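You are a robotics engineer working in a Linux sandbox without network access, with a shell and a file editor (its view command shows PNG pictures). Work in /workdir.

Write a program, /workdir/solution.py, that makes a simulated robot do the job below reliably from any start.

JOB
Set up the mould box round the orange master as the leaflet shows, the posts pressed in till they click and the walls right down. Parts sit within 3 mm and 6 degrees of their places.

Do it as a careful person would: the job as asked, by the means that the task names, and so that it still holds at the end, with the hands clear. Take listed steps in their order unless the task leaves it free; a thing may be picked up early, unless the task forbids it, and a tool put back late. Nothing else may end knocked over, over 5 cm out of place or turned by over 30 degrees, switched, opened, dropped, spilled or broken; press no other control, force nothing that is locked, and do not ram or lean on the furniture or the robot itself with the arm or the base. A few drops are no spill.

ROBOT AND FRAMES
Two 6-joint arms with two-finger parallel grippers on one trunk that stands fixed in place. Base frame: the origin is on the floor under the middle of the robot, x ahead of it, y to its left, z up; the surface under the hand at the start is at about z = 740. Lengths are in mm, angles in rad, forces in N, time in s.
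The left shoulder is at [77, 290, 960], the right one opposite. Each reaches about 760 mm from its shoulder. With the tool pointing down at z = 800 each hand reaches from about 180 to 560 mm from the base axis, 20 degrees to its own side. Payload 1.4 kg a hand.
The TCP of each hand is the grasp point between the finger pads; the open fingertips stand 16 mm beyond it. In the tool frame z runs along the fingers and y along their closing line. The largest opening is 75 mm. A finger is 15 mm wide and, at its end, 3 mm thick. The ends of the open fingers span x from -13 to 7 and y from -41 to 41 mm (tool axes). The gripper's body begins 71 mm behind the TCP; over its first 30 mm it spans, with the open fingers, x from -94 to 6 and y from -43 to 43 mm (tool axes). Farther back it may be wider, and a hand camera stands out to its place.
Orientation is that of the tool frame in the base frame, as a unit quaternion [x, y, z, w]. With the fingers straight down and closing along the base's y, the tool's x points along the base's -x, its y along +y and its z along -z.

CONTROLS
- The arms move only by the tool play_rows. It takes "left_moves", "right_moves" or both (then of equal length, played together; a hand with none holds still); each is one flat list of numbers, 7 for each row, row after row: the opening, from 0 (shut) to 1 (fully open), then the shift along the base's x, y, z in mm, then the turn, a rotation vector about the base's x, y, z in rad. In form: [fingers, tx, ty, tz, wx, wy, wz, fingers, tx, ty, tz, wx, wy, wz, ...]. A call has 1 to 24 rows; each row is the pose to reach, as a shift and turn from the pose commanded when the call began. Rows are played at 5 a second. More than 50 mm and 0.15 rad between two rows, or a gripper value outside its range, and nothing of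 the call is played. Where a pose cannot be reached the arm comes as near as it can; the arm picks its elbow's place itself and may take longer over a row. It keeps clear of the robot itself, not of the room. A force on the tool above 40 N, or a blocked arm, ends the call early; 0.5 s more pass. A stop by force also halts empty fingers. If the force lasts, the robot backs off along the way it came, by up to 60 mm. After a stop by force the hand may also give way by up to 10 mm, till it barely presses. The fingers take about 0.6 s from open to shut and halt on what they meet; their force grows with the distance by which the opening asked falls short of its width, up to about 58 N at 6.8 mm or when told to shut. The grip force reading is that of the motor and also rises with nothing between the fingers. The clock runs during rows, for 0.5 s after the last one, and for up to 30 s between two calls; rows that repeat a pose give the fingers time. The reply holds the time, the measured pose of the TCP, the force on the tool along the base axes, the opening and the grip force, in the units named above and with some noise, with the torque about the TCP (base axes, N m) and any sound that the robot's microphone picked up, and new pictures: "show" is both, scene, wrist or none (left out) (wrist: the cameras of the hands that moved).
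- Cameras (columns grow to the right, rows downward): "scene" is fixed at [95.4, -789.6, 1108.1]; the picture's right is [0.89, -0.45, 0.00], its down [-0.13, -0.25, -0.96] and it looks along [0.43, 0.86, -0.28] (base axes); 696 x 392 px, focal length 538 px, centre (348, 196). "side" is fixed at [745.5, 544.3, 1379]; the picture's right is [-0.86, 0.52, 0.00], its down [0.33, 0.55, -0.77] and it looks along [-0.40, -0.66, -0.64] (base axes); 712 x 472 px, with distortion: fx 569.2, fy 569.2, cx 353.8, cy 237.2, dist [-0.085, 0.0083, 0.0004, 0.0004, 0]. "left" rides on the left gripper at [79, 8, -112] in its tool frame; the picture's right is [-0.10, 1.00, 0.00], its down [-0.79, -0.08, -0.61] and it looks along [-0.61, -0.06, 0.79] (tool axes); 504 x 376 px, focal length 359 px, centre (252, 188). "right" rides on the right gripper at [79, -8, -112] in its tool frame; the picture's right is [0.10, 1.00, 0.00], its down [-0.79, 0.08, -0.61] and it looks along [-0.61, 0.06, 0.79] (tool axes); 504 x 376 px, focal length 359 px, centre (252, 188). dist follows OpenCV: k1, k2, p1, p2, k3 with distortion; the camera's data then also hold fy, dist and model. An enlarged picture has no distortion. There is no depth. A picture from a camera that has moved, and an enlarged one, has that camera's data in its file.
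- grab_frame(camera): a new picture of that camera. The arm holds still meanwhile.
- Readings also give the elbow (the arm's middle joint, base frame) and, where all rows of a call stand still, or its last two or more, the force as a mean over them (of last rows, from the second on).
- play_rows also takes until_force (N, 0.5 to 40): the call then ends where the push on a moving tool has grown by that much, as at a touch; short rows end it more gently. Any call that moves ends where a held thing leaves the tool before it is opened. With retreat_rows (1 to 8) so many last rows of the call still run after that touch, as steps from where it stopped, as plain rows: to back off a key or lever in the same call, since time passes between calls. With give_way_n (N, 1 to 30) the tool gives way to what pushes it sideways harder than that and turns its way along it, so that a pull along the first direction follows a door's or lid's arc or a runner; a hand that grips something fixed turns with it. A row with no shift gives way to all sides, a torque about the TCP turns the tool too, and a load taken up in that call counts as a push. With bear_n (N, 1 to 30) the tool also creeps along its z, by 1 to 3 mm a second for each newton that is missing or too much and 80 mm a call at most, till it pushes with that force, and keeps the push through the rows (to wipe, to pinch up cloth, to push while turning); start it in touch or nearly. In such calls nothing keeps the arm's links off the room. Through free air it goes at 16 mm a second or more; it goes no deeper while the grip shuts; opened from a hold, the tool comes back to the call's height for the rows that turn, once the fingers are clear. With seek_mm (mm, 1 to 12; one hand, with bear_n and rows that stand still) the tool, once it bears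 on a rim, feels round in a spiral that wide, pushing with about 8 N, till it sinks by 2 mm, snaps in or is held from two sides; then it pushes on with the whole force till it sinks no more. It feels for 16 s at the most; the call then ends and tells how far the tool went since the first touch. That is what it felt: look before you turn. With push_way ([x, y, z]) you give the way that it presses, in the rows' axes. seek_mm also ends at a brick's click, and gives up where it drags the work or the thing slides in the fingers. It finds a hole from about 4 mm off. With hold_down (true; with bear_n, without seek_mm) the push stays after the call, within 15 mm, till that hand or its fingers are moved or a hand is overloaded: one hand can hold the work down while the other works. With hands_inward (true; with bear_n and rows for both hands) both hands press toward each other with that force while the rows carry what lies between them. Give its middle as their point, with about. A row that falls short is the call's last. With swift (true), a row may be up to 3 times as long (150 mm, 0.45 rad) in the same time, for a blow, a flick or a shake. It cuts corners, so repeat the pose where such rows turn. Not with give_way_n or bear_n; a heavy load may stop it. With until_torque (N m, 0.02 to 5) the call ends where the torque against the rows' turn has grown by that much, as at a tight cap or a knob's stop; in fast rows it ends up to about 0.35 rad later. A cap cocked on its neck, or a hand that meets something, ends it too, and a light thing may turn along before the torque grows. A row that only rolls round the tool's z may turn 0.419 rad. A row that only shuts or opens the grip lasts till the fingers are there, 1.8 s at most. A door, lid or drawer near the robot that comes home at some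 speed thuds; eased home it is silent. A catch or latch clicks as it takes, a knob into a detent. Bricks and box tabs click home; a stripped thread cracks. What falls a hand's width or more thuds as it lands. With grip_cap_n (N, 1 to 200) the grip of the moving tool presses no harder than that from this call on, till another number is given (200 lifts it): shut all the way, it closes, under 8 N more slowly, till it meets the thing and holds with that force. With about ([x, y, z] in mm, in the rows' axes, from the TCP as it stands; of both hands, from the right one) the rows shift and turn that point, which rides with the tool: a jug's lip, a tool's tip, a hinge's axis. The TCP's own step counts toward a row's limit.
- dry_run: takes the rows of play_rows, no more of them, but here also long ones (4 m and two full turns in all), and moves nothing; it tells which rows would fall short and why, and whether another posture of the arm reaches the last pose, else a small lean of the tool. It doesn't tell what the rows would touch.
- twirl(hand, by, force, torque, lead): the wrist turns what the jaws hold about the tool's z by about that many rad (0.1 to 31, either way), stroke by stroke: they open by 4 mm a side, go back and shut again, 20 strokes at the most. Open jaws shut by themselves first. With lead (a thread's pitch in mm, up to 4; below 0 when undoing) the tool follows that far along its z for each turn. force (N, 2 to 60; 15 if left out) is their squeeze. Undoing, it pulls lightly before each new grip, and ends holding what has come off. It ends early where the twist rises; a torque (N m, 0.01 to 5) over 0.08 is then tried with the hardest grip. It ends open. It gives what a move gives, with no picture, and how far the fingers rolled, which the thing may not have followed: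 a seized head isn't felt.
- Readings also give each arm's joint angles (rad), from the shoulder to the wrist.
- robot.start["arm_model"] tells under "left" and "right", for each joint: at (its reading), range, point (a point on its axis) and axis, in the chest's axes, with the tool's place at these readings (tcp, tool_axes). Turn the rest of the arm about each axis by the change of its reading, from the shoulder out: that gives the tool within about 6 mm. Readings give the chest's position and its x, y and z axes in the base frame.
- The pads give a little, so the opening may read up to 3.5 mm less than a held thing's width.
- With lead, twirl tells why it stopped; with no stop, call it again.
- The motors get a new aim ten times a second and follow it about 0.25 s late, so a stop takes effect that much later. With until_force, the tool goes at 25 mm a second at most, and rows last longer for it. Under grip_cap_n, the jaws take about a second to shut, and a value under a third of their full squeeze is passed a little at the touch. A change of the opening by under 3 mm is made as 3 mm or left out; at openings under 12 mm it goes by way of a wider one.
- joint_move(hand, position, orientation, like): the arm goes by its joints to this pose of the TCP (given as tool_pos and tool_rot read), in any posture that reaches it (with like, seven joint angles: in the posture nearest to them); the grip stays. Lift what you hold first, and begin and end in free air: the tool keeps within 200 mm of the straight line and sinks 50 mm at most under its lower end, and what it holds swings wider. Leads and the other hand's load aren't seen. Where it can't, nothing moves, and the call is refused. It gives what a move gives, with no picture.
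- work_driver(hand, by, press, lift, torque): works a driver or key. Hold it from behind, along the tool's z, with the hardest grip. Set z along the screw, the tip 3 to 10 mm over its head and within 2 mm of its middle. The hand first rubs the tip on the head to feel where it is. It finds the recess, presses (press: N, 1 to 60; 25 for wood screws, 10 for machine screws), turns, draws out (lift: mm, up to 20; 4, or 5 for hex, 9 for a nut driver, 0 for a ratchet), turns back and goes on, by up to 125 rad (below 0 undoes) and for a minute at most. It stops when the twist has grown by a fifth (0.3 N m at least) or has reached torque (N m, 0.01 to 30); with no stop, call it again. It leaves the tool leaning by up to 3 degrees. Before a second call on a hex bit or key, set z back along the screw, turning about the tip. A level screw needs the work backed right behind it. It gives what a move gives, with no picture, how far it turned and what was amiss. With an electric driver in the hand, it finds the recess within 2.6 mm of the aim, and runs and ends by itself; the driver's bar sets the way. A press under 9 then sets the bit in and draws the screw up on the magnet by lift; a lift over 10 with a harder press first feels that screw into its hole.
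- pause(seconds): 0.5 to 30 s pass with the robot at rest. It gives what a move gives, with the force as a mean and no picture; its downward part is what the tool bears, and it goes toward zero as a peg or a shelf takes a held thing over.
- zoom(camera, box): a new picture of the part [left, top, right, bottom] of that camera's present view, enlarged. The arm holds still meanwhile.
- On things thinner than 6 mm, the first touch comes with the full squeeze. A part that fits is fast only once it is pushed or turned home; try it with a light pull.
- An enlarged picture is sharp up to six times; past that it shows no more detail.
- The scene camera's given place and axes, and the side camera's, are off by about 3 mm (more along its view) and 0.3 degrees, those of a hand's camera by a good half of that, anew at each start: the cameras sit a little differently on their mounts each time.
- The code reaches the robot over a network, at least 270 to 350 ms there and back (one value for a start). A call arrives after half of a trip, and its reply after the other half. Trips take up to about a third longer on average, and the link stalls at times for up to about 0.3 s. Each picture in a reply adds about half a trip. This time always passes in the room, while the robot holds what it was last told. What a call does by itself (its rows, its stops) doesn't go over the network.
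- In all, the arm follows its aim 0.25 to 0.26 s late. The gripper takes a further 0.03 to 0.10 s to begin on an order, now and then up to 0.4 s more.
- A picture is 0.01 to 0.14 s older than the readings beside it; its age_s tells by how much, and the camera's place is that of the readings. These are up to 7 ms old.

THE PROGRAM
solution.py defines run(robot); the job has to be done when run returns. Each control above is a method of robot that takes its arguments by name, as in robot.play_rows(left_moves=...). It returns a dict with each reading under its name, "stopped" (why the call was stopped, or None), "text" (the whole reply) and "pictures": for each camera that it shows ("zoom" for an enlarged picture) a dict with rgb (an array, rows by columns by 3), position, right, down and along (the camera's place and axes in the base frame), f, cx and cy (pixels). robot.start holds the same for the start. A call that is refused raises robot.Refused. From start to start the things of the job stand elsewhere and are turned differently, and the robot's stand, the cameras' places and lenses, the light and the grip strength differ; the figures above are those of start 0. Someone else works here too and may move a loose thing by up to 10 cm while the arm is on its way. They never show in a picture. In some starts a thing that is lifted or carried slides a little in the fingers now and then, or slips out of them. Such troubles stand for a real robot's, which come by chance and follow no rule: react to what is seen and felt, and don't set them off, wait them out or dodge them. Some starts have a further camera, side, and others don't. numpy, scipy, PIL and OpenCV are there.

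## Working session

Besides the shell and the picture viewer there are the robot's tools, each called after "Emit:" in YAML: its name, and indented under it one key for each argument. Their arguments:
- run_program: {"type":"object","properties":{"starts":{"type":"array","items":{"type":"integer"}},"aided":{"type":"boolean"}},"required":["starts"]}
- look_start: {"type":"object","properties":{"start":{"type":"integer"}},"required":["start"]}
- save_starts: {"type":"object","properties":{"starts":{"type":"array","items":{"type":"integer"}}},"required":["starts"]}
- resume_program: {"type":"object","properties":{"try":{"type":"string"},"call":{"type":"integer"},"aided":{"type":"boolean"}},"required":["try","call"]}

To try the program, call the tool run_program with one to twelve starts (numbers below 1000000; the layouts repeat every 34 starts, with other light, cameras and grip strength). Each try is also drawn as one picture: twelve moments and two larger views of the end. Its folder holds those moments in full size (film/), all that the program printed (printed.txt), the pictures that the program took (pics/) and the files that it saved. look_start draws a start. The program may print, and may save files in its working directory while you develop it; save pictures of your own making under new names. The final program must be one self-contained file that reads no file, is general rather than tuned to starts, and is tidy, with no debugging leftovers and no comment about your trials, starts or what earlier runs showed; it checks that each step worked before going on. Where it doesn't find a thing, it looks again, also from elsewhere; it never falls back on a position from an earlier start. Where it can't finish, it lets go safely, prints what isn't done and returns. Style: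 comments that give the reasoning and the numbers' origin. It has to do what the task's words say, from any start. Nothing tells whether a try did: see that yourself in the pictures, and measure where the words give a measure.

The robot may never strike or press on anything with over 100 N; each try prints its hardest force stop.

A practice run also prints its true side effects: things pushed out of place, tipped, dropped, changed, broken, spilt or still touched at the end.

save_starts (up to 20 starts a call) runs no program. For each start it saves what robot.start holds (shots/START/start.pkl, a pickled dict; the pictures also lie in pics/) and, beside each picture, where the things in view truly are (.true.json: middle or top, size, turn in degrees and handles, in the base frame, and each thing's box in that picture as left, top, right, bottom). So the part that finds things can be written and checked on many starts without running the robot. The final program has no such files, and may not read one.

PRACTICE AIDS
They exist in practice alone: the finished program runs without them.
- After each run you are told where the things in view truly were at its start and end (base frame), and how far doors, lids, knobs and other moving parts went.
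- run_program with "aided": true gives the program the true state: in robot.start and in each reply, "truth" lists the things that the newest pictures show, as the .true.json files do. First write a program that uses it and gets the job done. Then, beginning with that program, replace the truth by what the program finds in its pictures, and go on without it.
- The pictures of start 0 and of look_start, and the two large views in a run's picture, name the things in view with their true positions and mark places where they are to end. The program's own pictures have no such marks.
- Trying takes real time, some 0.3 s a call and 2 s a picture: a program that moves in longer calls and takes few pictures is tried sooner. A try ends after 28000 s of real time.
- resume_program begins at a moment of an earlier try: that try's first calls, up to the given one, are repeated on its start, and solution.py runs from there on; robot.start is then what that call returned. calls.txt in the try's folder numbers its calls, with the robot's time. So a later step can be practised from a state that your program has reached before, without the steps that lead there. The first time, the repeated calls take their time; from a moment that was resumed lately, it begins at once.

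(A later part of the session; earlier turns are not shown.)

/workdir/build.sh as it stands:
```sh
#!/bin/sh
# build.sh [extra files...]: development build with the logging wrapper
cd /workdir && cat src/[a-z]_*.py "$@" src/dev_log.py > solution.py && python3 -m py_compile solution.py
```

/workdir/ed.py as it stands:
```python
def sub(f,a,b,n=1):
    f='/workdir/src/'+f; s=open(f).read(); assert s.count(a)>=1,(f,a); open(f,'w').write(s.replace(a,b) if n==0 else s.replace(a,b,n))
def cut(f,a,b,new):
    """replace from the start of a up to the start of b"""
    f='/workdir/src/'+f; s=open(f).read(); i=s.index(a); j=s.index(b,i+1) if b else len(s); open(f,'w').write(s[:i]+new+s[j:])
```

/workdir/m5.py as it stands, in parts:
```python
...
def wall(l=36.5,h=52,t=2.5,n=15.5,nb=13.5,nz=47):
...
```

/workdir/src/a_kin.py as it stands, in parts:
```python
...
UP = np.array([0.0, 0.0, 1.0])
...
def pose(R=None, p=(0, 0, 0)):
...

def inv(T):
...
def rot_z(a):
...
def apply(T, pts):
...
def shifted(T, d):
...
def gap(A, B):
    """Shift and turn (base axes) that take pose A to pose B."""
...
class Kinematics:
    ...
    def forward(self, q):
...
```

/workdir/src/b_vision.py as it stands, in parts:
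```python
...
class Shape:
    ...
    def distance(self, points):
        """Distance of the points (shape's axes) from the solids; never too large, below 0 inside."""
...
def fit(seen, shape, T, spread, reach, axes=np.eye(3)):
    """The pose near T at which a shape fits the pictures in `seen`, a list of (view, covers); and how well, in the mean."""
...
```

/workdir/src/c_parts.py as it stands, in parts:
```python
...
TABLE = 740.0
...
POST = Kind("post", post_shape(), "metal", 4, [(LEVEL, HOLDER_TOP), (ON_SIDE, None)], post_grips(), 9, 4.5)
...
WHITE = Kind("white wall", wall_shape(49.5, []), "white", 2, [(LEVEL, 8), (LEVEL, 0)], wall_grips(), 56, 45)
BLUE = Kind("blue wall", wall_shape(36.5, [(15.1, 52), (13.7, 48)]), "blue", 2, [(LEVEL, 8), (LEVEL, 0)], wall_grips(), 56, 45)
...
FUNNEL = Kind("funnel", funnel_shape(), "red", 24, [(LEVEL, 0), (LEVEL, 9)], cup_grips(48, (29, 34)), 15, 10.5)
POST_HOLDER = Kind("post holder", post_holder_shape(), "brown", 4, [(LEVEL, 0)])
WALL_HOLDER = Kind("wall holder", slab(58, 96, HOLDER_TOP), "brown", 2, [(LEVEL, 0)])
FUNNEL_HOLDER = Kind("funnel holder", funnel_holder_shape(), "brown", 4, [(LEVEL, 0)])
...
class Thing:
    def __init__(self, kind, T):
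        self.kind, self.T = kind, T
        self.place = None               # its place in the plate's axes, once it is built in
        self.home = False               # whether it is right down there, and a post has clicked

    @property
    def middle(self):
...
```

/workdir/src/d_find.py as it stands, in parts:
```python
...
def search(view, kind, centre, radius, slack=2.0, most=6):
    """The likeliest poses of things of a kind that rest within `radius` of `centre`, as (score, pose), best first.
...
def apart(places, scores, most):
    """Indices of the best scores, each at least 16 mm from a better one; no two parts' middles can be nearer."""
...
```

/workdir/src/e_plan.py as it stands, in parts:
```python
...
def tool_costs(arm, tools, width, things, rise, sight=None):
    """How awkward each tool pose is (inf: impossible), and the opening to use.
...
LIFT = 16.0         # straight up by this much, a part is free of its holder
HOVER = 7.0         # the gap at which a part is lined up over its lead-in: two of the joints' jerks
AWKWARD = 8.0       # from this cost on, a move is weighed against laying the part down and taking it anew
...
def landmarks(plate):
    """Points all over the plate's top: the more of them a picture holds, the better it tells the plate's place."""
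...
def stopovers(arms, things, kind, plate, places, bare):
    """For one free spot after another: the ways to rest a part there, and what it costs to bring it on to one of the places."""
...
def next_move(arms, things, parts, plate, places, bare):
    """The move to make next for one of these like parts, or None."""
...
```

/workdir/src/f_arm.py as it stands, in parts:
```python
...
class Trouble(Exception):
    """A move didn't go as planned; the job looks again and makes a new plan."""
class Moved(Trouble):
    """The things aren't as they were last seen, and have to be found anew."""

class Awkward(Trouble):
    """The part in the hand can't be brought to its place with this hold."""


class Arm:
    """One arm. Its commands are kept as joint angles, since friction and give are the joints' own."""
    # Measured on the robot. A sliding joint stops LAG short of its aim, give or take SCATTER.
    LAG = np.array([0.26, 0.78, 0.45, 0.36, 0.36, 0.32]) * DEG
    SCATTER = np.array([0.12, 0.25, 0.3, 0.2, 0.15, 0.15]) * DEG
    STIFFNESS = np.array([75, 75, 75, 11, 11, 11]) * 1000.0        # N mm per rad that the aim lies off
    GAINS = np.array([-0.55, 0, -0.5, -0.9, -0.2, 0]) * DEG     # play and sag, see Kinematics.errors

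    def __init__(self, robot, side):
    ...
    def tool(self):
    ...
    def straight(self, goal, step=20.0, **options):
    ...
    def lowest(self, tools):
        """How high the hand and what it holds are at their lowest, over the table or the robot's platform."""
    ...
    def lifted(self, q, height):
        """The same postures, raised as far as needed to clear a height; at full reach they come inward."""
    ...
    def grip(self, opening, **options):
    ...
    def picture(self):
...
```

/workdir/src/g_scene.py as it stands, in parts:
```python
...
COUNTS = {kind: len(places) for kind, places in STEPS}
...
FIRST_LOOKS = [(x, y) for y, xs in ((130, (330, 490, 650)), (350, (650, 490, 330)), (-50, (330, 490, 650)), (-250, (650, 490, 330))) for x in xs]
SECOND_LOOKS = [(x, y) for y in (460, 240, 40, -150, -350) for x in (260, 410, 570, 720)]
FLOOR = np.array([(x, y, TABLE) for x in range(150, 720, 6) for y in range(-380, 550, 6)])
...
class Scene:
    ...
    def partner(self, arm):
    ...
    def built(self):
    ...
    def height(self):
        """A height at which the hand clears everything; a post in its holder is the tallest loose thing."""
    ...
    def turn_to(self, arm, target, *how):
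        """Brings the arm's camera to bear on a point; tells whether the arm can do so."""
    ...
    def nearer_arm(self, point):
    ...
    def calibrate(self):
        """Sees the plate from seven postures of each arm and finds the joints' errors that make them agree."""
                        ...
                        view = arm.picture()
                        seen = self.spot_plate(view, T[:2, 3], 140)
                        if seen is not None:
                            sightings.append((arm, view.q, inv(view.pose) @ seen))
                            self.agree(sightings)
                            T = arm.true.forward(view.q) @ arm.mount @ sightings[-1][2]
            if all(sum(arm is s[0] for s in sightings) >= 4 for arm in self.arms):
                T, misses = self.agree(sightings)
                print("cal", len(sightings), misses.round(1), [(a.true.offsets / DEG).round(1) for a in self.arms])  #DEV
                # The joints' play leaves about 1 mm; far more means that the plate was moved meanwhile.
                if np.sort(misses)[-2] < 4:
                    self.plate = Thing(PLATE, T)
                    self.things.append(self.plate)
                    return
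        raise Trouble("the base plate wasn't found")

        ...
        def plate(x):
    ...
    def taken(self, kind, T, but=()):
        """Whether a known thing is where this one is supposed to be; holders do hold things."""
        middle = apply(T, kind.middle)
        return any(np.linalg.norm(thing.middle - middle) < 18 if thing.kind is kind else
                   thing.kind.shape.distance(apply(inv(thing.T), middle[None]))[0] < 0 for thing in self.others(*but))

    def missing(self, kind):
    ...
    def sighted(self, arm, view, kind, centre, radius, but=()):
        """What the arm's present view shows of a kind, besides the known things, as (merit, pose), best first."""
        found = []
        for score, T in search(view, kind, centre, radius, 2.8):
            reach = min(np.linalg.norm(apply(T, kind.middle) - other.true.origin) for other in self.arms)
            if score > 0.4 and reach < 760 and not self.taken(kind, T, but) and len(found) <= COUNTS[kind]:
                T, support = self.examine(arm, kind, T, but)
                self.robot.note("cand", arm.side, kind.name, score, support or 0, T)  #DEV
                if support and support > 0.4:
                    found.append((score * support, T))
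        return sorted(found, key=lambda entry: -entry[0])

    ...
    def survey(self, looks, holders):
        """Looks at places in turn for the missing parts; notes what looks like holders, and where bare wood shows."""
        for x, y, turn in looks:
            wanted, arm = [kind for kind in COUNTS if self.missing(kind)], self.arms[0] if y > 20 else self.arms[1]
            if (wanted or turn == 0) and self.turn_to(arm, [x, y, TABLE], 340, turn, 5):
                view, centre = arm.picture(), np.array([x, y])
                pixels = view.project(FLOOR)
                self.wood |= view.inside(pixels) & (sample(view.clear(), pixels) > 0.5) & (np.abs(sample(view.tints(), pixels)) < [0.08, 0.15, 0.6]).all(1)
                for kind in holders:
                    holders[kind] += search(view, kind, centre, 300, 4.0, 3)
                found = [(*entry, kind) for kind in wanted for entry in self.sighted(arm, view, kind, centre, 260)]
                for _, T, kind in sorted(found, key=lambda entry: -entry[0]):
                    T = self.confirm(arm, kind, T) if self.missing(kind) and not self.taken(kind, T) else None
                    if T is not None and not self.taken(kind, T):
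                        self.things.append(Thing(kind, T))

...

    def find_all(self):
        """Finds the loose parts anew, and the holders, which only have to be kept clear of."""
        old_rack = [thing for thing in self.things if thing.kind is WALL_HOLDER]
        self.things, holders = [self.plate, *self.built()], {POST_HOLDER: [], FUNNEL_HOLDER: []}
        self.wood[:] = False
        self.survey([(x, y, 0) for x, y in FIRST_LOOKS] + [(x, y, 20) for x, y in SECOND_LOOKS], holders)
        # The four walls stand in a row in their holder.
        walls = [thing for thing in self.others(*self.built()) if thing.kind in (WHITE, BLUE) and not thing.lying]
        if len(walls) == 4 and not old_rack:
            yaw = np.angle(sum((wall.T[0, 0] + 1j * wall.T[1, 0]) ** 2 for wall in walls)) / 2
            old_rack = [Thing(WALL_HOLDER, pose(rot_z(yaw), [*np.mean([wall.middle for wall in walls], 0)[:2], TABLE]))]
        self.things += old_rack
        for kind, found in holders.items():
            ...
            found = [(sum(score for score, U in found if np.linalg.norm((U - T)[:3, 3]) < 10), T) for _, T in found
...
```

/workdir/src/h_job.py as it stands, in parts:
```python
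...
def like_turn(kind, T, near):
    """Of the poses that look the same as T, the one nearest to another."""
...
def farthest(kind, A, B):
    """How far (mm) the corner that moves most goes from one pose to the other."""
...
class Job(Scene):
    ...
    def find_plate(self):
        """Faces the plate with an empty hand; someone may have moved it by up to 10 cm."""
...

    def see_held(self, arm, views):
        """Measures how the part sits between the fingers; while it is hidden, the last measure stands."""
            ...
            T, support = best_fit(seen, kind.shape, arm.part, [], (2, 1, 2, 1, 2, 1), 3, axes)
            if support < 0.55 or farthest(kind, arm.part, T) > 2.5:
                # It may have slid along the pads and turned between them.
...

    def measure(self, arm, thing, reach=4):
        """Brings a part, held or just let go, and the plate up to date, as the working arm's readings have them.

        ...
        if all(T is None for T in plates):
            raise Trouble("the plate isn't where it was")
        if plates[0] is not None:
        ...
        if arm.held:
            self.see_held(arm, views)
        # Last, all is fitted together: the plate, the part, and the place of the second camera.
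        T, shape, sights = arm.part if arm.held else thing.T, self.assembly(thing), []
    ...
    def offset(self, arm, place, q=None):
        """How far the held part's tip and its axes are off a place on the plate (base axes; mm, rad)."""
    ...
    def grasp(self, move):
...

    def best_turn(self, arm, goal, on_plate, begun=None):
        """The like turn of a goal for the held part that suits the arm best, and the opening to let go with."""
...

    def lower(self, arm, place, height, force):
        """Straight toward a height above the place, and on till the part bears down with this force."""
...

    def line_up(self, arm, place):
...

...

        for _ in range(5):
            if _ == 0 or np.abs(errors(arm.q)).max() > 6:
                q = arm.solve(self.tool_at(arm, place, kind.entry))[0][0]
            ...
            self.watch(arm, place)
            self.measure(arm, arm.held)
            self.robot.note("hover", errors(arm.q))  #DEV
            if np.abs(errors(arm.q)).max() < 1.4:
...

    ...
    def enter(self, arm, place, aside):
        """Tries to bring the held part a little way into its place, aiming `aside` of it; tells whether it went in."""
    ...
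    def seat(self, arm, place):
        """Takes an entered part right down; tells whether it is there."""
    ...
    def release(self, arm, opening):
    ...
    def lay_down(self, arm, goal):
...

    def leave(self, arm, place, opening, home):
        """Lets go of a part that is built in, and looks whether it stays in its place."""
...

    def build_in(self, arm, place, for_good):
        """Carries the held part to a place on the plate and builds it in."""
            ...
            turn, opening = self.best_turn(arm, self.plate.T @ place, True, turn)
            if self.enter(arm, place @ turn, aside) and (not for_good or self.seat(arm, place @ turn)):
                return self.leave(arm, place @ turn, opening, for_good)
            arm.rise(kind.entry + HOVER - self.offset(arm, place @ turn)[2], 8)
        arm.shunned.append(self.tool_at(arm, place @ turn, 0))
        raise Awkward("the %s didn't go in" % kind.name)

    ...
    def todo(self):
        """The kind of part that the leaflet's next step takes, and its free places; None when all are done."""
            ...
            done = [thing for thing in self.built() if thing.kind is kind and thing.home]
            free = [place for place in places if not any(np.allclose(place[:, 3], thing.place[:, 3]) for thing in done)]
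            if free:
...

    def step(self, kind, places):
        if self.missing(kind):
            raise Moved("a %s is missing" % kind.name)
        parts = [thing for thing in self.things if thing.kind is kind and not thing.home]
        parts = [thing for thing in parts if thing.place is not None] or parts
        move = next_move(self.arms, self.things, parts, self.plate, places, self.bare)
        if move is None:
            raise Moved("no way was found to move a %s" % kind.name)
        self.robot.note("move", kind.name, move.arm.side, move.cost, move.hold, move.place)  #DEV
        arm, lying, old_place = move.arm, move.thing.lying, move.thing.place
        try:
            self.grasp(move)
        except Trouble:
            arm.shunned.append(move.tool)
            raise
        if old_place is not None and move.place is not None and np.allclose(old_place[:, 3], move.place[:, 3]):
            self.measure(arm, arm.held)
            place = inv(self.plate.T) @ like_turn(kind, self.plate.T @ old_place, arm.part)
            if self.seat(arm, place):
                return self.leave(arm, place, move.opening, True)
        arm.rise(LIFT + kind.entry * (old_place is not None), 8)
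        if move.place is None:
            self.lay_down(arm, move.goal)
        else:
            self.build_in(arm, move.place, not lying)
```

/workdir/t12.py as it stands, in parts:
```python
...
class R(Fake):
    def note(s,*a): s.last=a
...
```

```bash
cd /workdir && cp -r src src_v2 && python3 - <<'E'
from ed import *
# --- holders are verified from close by
sub('g_scene.py','''                for kind in holders:
                    holders[kind] += search(view, kind, centre, 300, 4.0, 3)
''','''                for kind in holders:
                    for score, T in search(view, kind, centre, 300, 4.0, 3):
                        T, support = fit([(view, [])], kind.shape, T, (5, 5, 1, 0.7, 0.7, 5), 5)
                        holders[kind].append((score * support, T))
''')
cut('g_scene.py','''    def find_all(self):''',None,'''    def find_holder(self, kind, candidates):
        """Wood on wood is easily mistaken, so the likeliest places of a holder are looked at from close by."""
        strangers = np.array([[*thing.middle[:2], TABLE + 10] for thing in self.things if thing.kind is not (POST if kind is POST_HOLDER else FUNNEL)])
        candidates = [(merit, T) for merit, T in candidates if kind.bulk.distance(apply(inv(T), strangers)).min() > 0]
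        likeliest = [candidates[i][1] for i in apart(np.array([T[:2, 3] for _, T in candidates]), np.array([merit for merit, _ in candidates]), 4)]
        for T in likeliest:
            if self.turn_to(self.nearer_arm(T[:3, 3]), T[:3, 3], 260, 30, 10):
                for merit, found in self.sighted(self.working, self.working.picture(), kind, T[:3, 3], 16)[:1]:
                    self.robot.note("confirm", kind.name, merit, 0, found)  #DEV
                    if merit > 0.3:
                        return [Thing(kind, found)]
        return [Thing(kind, T) for T in likeliest[:1]]

    def find_all(self):
        """Finds the loose parts anew, and the holders, which only have to be kept clear of."""
        rack = [thing for thing in self.things if thing.kind is WALL_HOLDER]
        self.things, holders = [self.plate, *self.built(), *[arm.held for arm in self.arms if arm.held]], {POST_HOLDER: [], FUNNEL_HOLDER: []}
        self.wood[:] = False
        self.survey([(x, y, 0) for x, y in FIRST_LOOKS] + [(x, y, 20) for x, y in SECOND_LOOKS], holders)
        # The four walls stand in a row in their holder.
        walls = [thing for thing in self.others(*self.built()) if thing.kind in (WHITE, BLUE) and not thing.lying]
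        if len(walls) == 4 and not rack:
            yaw = np.angle(sum((wall.T[0, 0] + 1j * wall.T[1, 0]) ** 2 for wall in walls)) / 2
            rack = [Thing(WALL_HOLDER, pose(rot_z(yaw), [*np.mean([wall.middle for wall in walls], 0)[:2], TABLE]))]
        self.things += rack
        for kind, candidates in holders.items():
            self.things += self.find_holder(kind, candidates)
        for thing in self.things:
            self.wood |= thing.kind.bulk.distance(apply(inv(thing.T), FLOOR + 10 * UP)) < 12
        self.robot.note("things", [(t.kind.name, t.T) for t in self.things])  #DEV
''')
sub('g_scene.py','len(found) <= COUNTS[kind]','len(found) <= COUNTS.get(kind, 0)')
sub('g_scene.py','''        return any(np.linalg.norm(thing.middle - middle) < 18 if thing.kind is kind else
                   thing.kind.shape.distance(apply(inv(thing.T), middle[None]))[0] < 0 for thing in self.others(*but))''',
'''        return kind in COUNTS and any(np.linalg.norm(thing.middle - middle) < 18 if thing.kind is kind else
                                      thing.kind.shape.distance(apply(inv(thing.T), middle[None]))[0] < 0 for thing in self.others(*but))''')

# --- no jumps of the held part once it is in its slot
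sub('h_job.py','''    def see_held(self, arm, views):''','''    def see_held(self, arm, views, loose=True):''')
sub('h_job.py','''            if support < 0.55 or farthest(kind, arm.part, T) > 2.5:''','''            if loose and (support < 0.55 or farthest(kind, arm.part, T) > 2.5):''')
sub('h_job.py','''    def measure(self, arm, thing, reach=4):''','''    def measure(self, arm, thing, reach=4, loose=True):''')
sub('h_job.py','''            self.see_held(arm, views)
''','''            self.see_held(arm, views, loose)
''')
sub('h_job.py','''            self.measure(arm, arm.held)
            self.robot.note("pressed"''','''            self.measure(arm, arm.held, loose=False)
            self.robot.note("pressed"''')
sub('h_job.py','raise Trouble("the plate isn\'t where it was")','raise Moved("the plate isn\'t where it was")')
sub('h_job.py','''        for _ in range(5):
            if _ == 0 or''','''        for attempt in range(5):
            if attempt == 0 or''')
cut('h_job.py','''    def leave(self''','''    def build_in''','''    def leave(self, arm, place, opening):
        """Lets go of a part that is built in, and looks whether it stays in its place and is right down."""
        thing, kind = arm.held, arm.held.kind
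        thing.place = shifted(place, max(self.offset(arm, place)[2], 0) * UP)
        self.release(arm, opening)
        arm.grip(75.0)
        thing.T = self.plate.T @ thing.place
        support = self.measure(arm, thing)
        off = gap(self.plate.T @ place, like_turn(kind, thing.T, self.plate.T @ place))[0]
        self.robot.note("placed", thing.kind.name, support or 0, gap(self.plate.T @ place, like_turn(kind, thing.T, self.plate.T @ place)))  #DEV
        if support is not None and (support < 0.3 or np.hypot(*off[:2]) > 3):
            thing.place = None
            raise Moved("the %s didn't stay in its place" % kind.name)
        thing.home = arm.snapped if kind is POST else off[2] < 2
        thing.place = place if thing.home else shifted(place, off[2] * UP)
        thing.T = self.plate.T @ thing.place

''')
sub('h_job.py','return self.leave(arm, place @ turn, opening, for_good)','return self.leave(arm, place @ turn, opening)')
sub('h_job.py','np.allclose(place[:, 3], thing.place[:, 3])','np.allclose(place[:2, 3], thing.place[:2, 3])')
cut('h_job.py','''    def step(self''',None,'''    def step(self, kind, places):
        """Takes a part of this kind and brings it to one of the places, or a stage nearer."""
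        if self.missing(kind):
            raise Moved("a %s is missing" % kind.name)
        parts = [thing for thing in self.things if thing.kind is kind and not thing.home]
        parts = [thing for thing in parts if thing.place is not None] or parts
        move = next_move(self.arms, self.things, parts, self.plate, places, self.bare)
        if move is None:
            raise Moved("no way was found to move a %s" % kind.name)
        self.robot.note("move", kind.name, move.arm.side, move.cost, move.hold, move.place)  #DEV
        arm, old_place = move.arm, move.thing.place
        try:
            self.grasp(move)
        except Trouble:
            arm.shunned.append(move.tool)
            raise
        if old_place is not None and move.place is not None and np.allclose(old_place[:2, 3], move.place[:2, 3]):
            self.measure(arm, arm.held, loose=False)
            place = inv(self.plate.T) @ like_turn(kind, self.plate.T @ move.place, arm.part)
            if self.seat(arm, place):
                return self.leave(arm, place, move.opening)
        arm.rise(LIFT + kind.entry * (old_place is not None), 8)
        if move.place is None:
            self.lay_down(arm, move.goal)
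        else:
            self.build_in(arm, move.place)

    def carry_on(self, arm, places):
        """Plans anew for a part that is still in the hand: to a free place, or else down onto the table."""
        kind, others = arm.held.kind, self.others(arm.held)
        costs = [self.turn_costs(arm, self.plate.T @ place, True)[0].min() for place in places]
        if min(costs) < AWKWARD and arm.held.failures < 2:
            return self.build_in(arm, places[np.argmin(costs)])
        for poses, onward in stopovers(self.arms, others, kind, self.plate, np.array(places), self.bare):
            totals = onward + [self.turn_costs(arm, T, False)[0].min() for T in poses]
            if np.isfinite(totals.min()):
                arm.held.failures = 0
                return self.lay_down(arm, poses[totals.argmin()])
        self.build_in(arm, places[np.argmin(costs)])

    def recover(self, trouble):
        """Gets the hands clear after something went wrong, and looks again at what may have changed."""
        for arm in (self.working, self.partner(self.working)):
            if arm.held and arm.width < 2:
                trouble, arm.held = Moved("the %s slipped out" % arm.held.kind.name), None
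            if not arm.held and arm.lowest(arm.tool[None])[0] < self.height():
                arm.grip(min(max(arm.opening, arm.width + 8), 75))
            arm.straight(arm.true.forward(arm.lifted(arm.q, self.height())), 12)
        if isinstance(trouble, Moved):
            self.find_plate()
            self.find_all()

    def work(self):
        """Does the leaflet's steps, and gives up after a dozen mishaps."""
        self.calibrate()
        self.find_all()
        trouble, mishaps = None, 0
        for _ in range(80):
            try:
                if trouble:
                    self.recover(trouble)
                    trouble = None
                if self.todo() is None:
                    return
                if self.working.held:
                    self.carry_on(self.working, self.todo()[1])
                else:
                    self.step(*self.todo())
            except Trouble as error:
                print("TROUBLE", type(error).__name__, str(error)[:110], len(self.robot.log))  #DEV
                self.robot.note("trouble", str(error))  #DEV
                trouble, mishaps = trouble if isinstance(trouble, Moved) else error, mishaps + 1
                if mishaps > MISHAPS:
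                    raise
''')
cut('h_job.py','''    def best_turn(self''','''    def lower(self''','''    def turn_costs(self, arm, goal, on_plate):
        """For each like turn of a goal for the held part: how awkward it is, and the opening to let go with."""
        kind = arm.held.kind
        rise, sight = (kind.entry + HOVER, landmarks(self.plate)) if on_plate else (LIFT, None)
        return tool_costs(arm, goal @ kind.turns @ inv(arm.in_hand), round(arm.width), self.others(arm.held), rise, sight)

    def best_turn(self, arm, goal, on_plate, begun=None):
        """The like turn of a goal for the held part that suits the arm best, and the opening to let go with."""
        kind, (costs, openings) = arm.held.kind, self.turn_costs(arm, goal, on_plate)
        if np.isinf(costs.min()):
            raise Trouble("the %s can't be set there as it is held" % kind.name)
        # A turn that has been begun with is kept as long as it can be.
        costs -= [100 * np.array_equal(turn, begun) for turn in kind.turns]
        return kind.turns[costs.argmin()], openings[costs.argmin()]

''')
sub('h_job.py','def build_in(self, arm, place, for_good):','def build_in(self, arm, place):')
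sub('h_job.py','''            if self.enter(arm, place @ turn, aside) and (not for_good or self.seat(arm, place @ turn)):''','''            # A post that is held aslant would turn in the fingers before it clicks: it is left loose, to be taken anew.
            if self.enter(arm, place @ turn, aside) and (kind is POST and abs(arm.in_hand[2, 2]) < 0.78 or self.seat(arm, place @ turn)):''')
sub('h_job.py','''        raise Awkward("the %s didn't go in" % kind.name)''','''        arm.held.failures += 1
        raise Trouble("the %s didn't go in" % kind.name)''')
sub('c_parts.py','''has clicked
''','''has clicked
        self.failures = 0               # how often it didn't go in as it is held
''')
cut('f_arm.py','class Awkward','class Arm:','')
E
cat > exp9.py <<'E'
WALL_LIMIT = 2000
MISHAPS = 5
def run(robot):
    np.set_printoptions(precision=2, suppress=True, linewidth=200)
    S = Job(robot)
    try: S.work()
    except Trouble as e: print("GAVE UP")
    print("built", len(S.built()))
E
sed -i '/print("cal"/s/len(sightings), misses.round(1), /len(sightings), misses.max().round(1), /' src/g_scene.py
./build.sh exp9.py; grep -n "tilt in (0, 12, 24, 36, 48, -12" src/c_parts.py
```

```text
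169:    grips = [(hold([0, 0, 32], tilt), 20, abs(tilt) / 40) for tilt in (0, 12, 24, 36, 48, -12, -24)]
```

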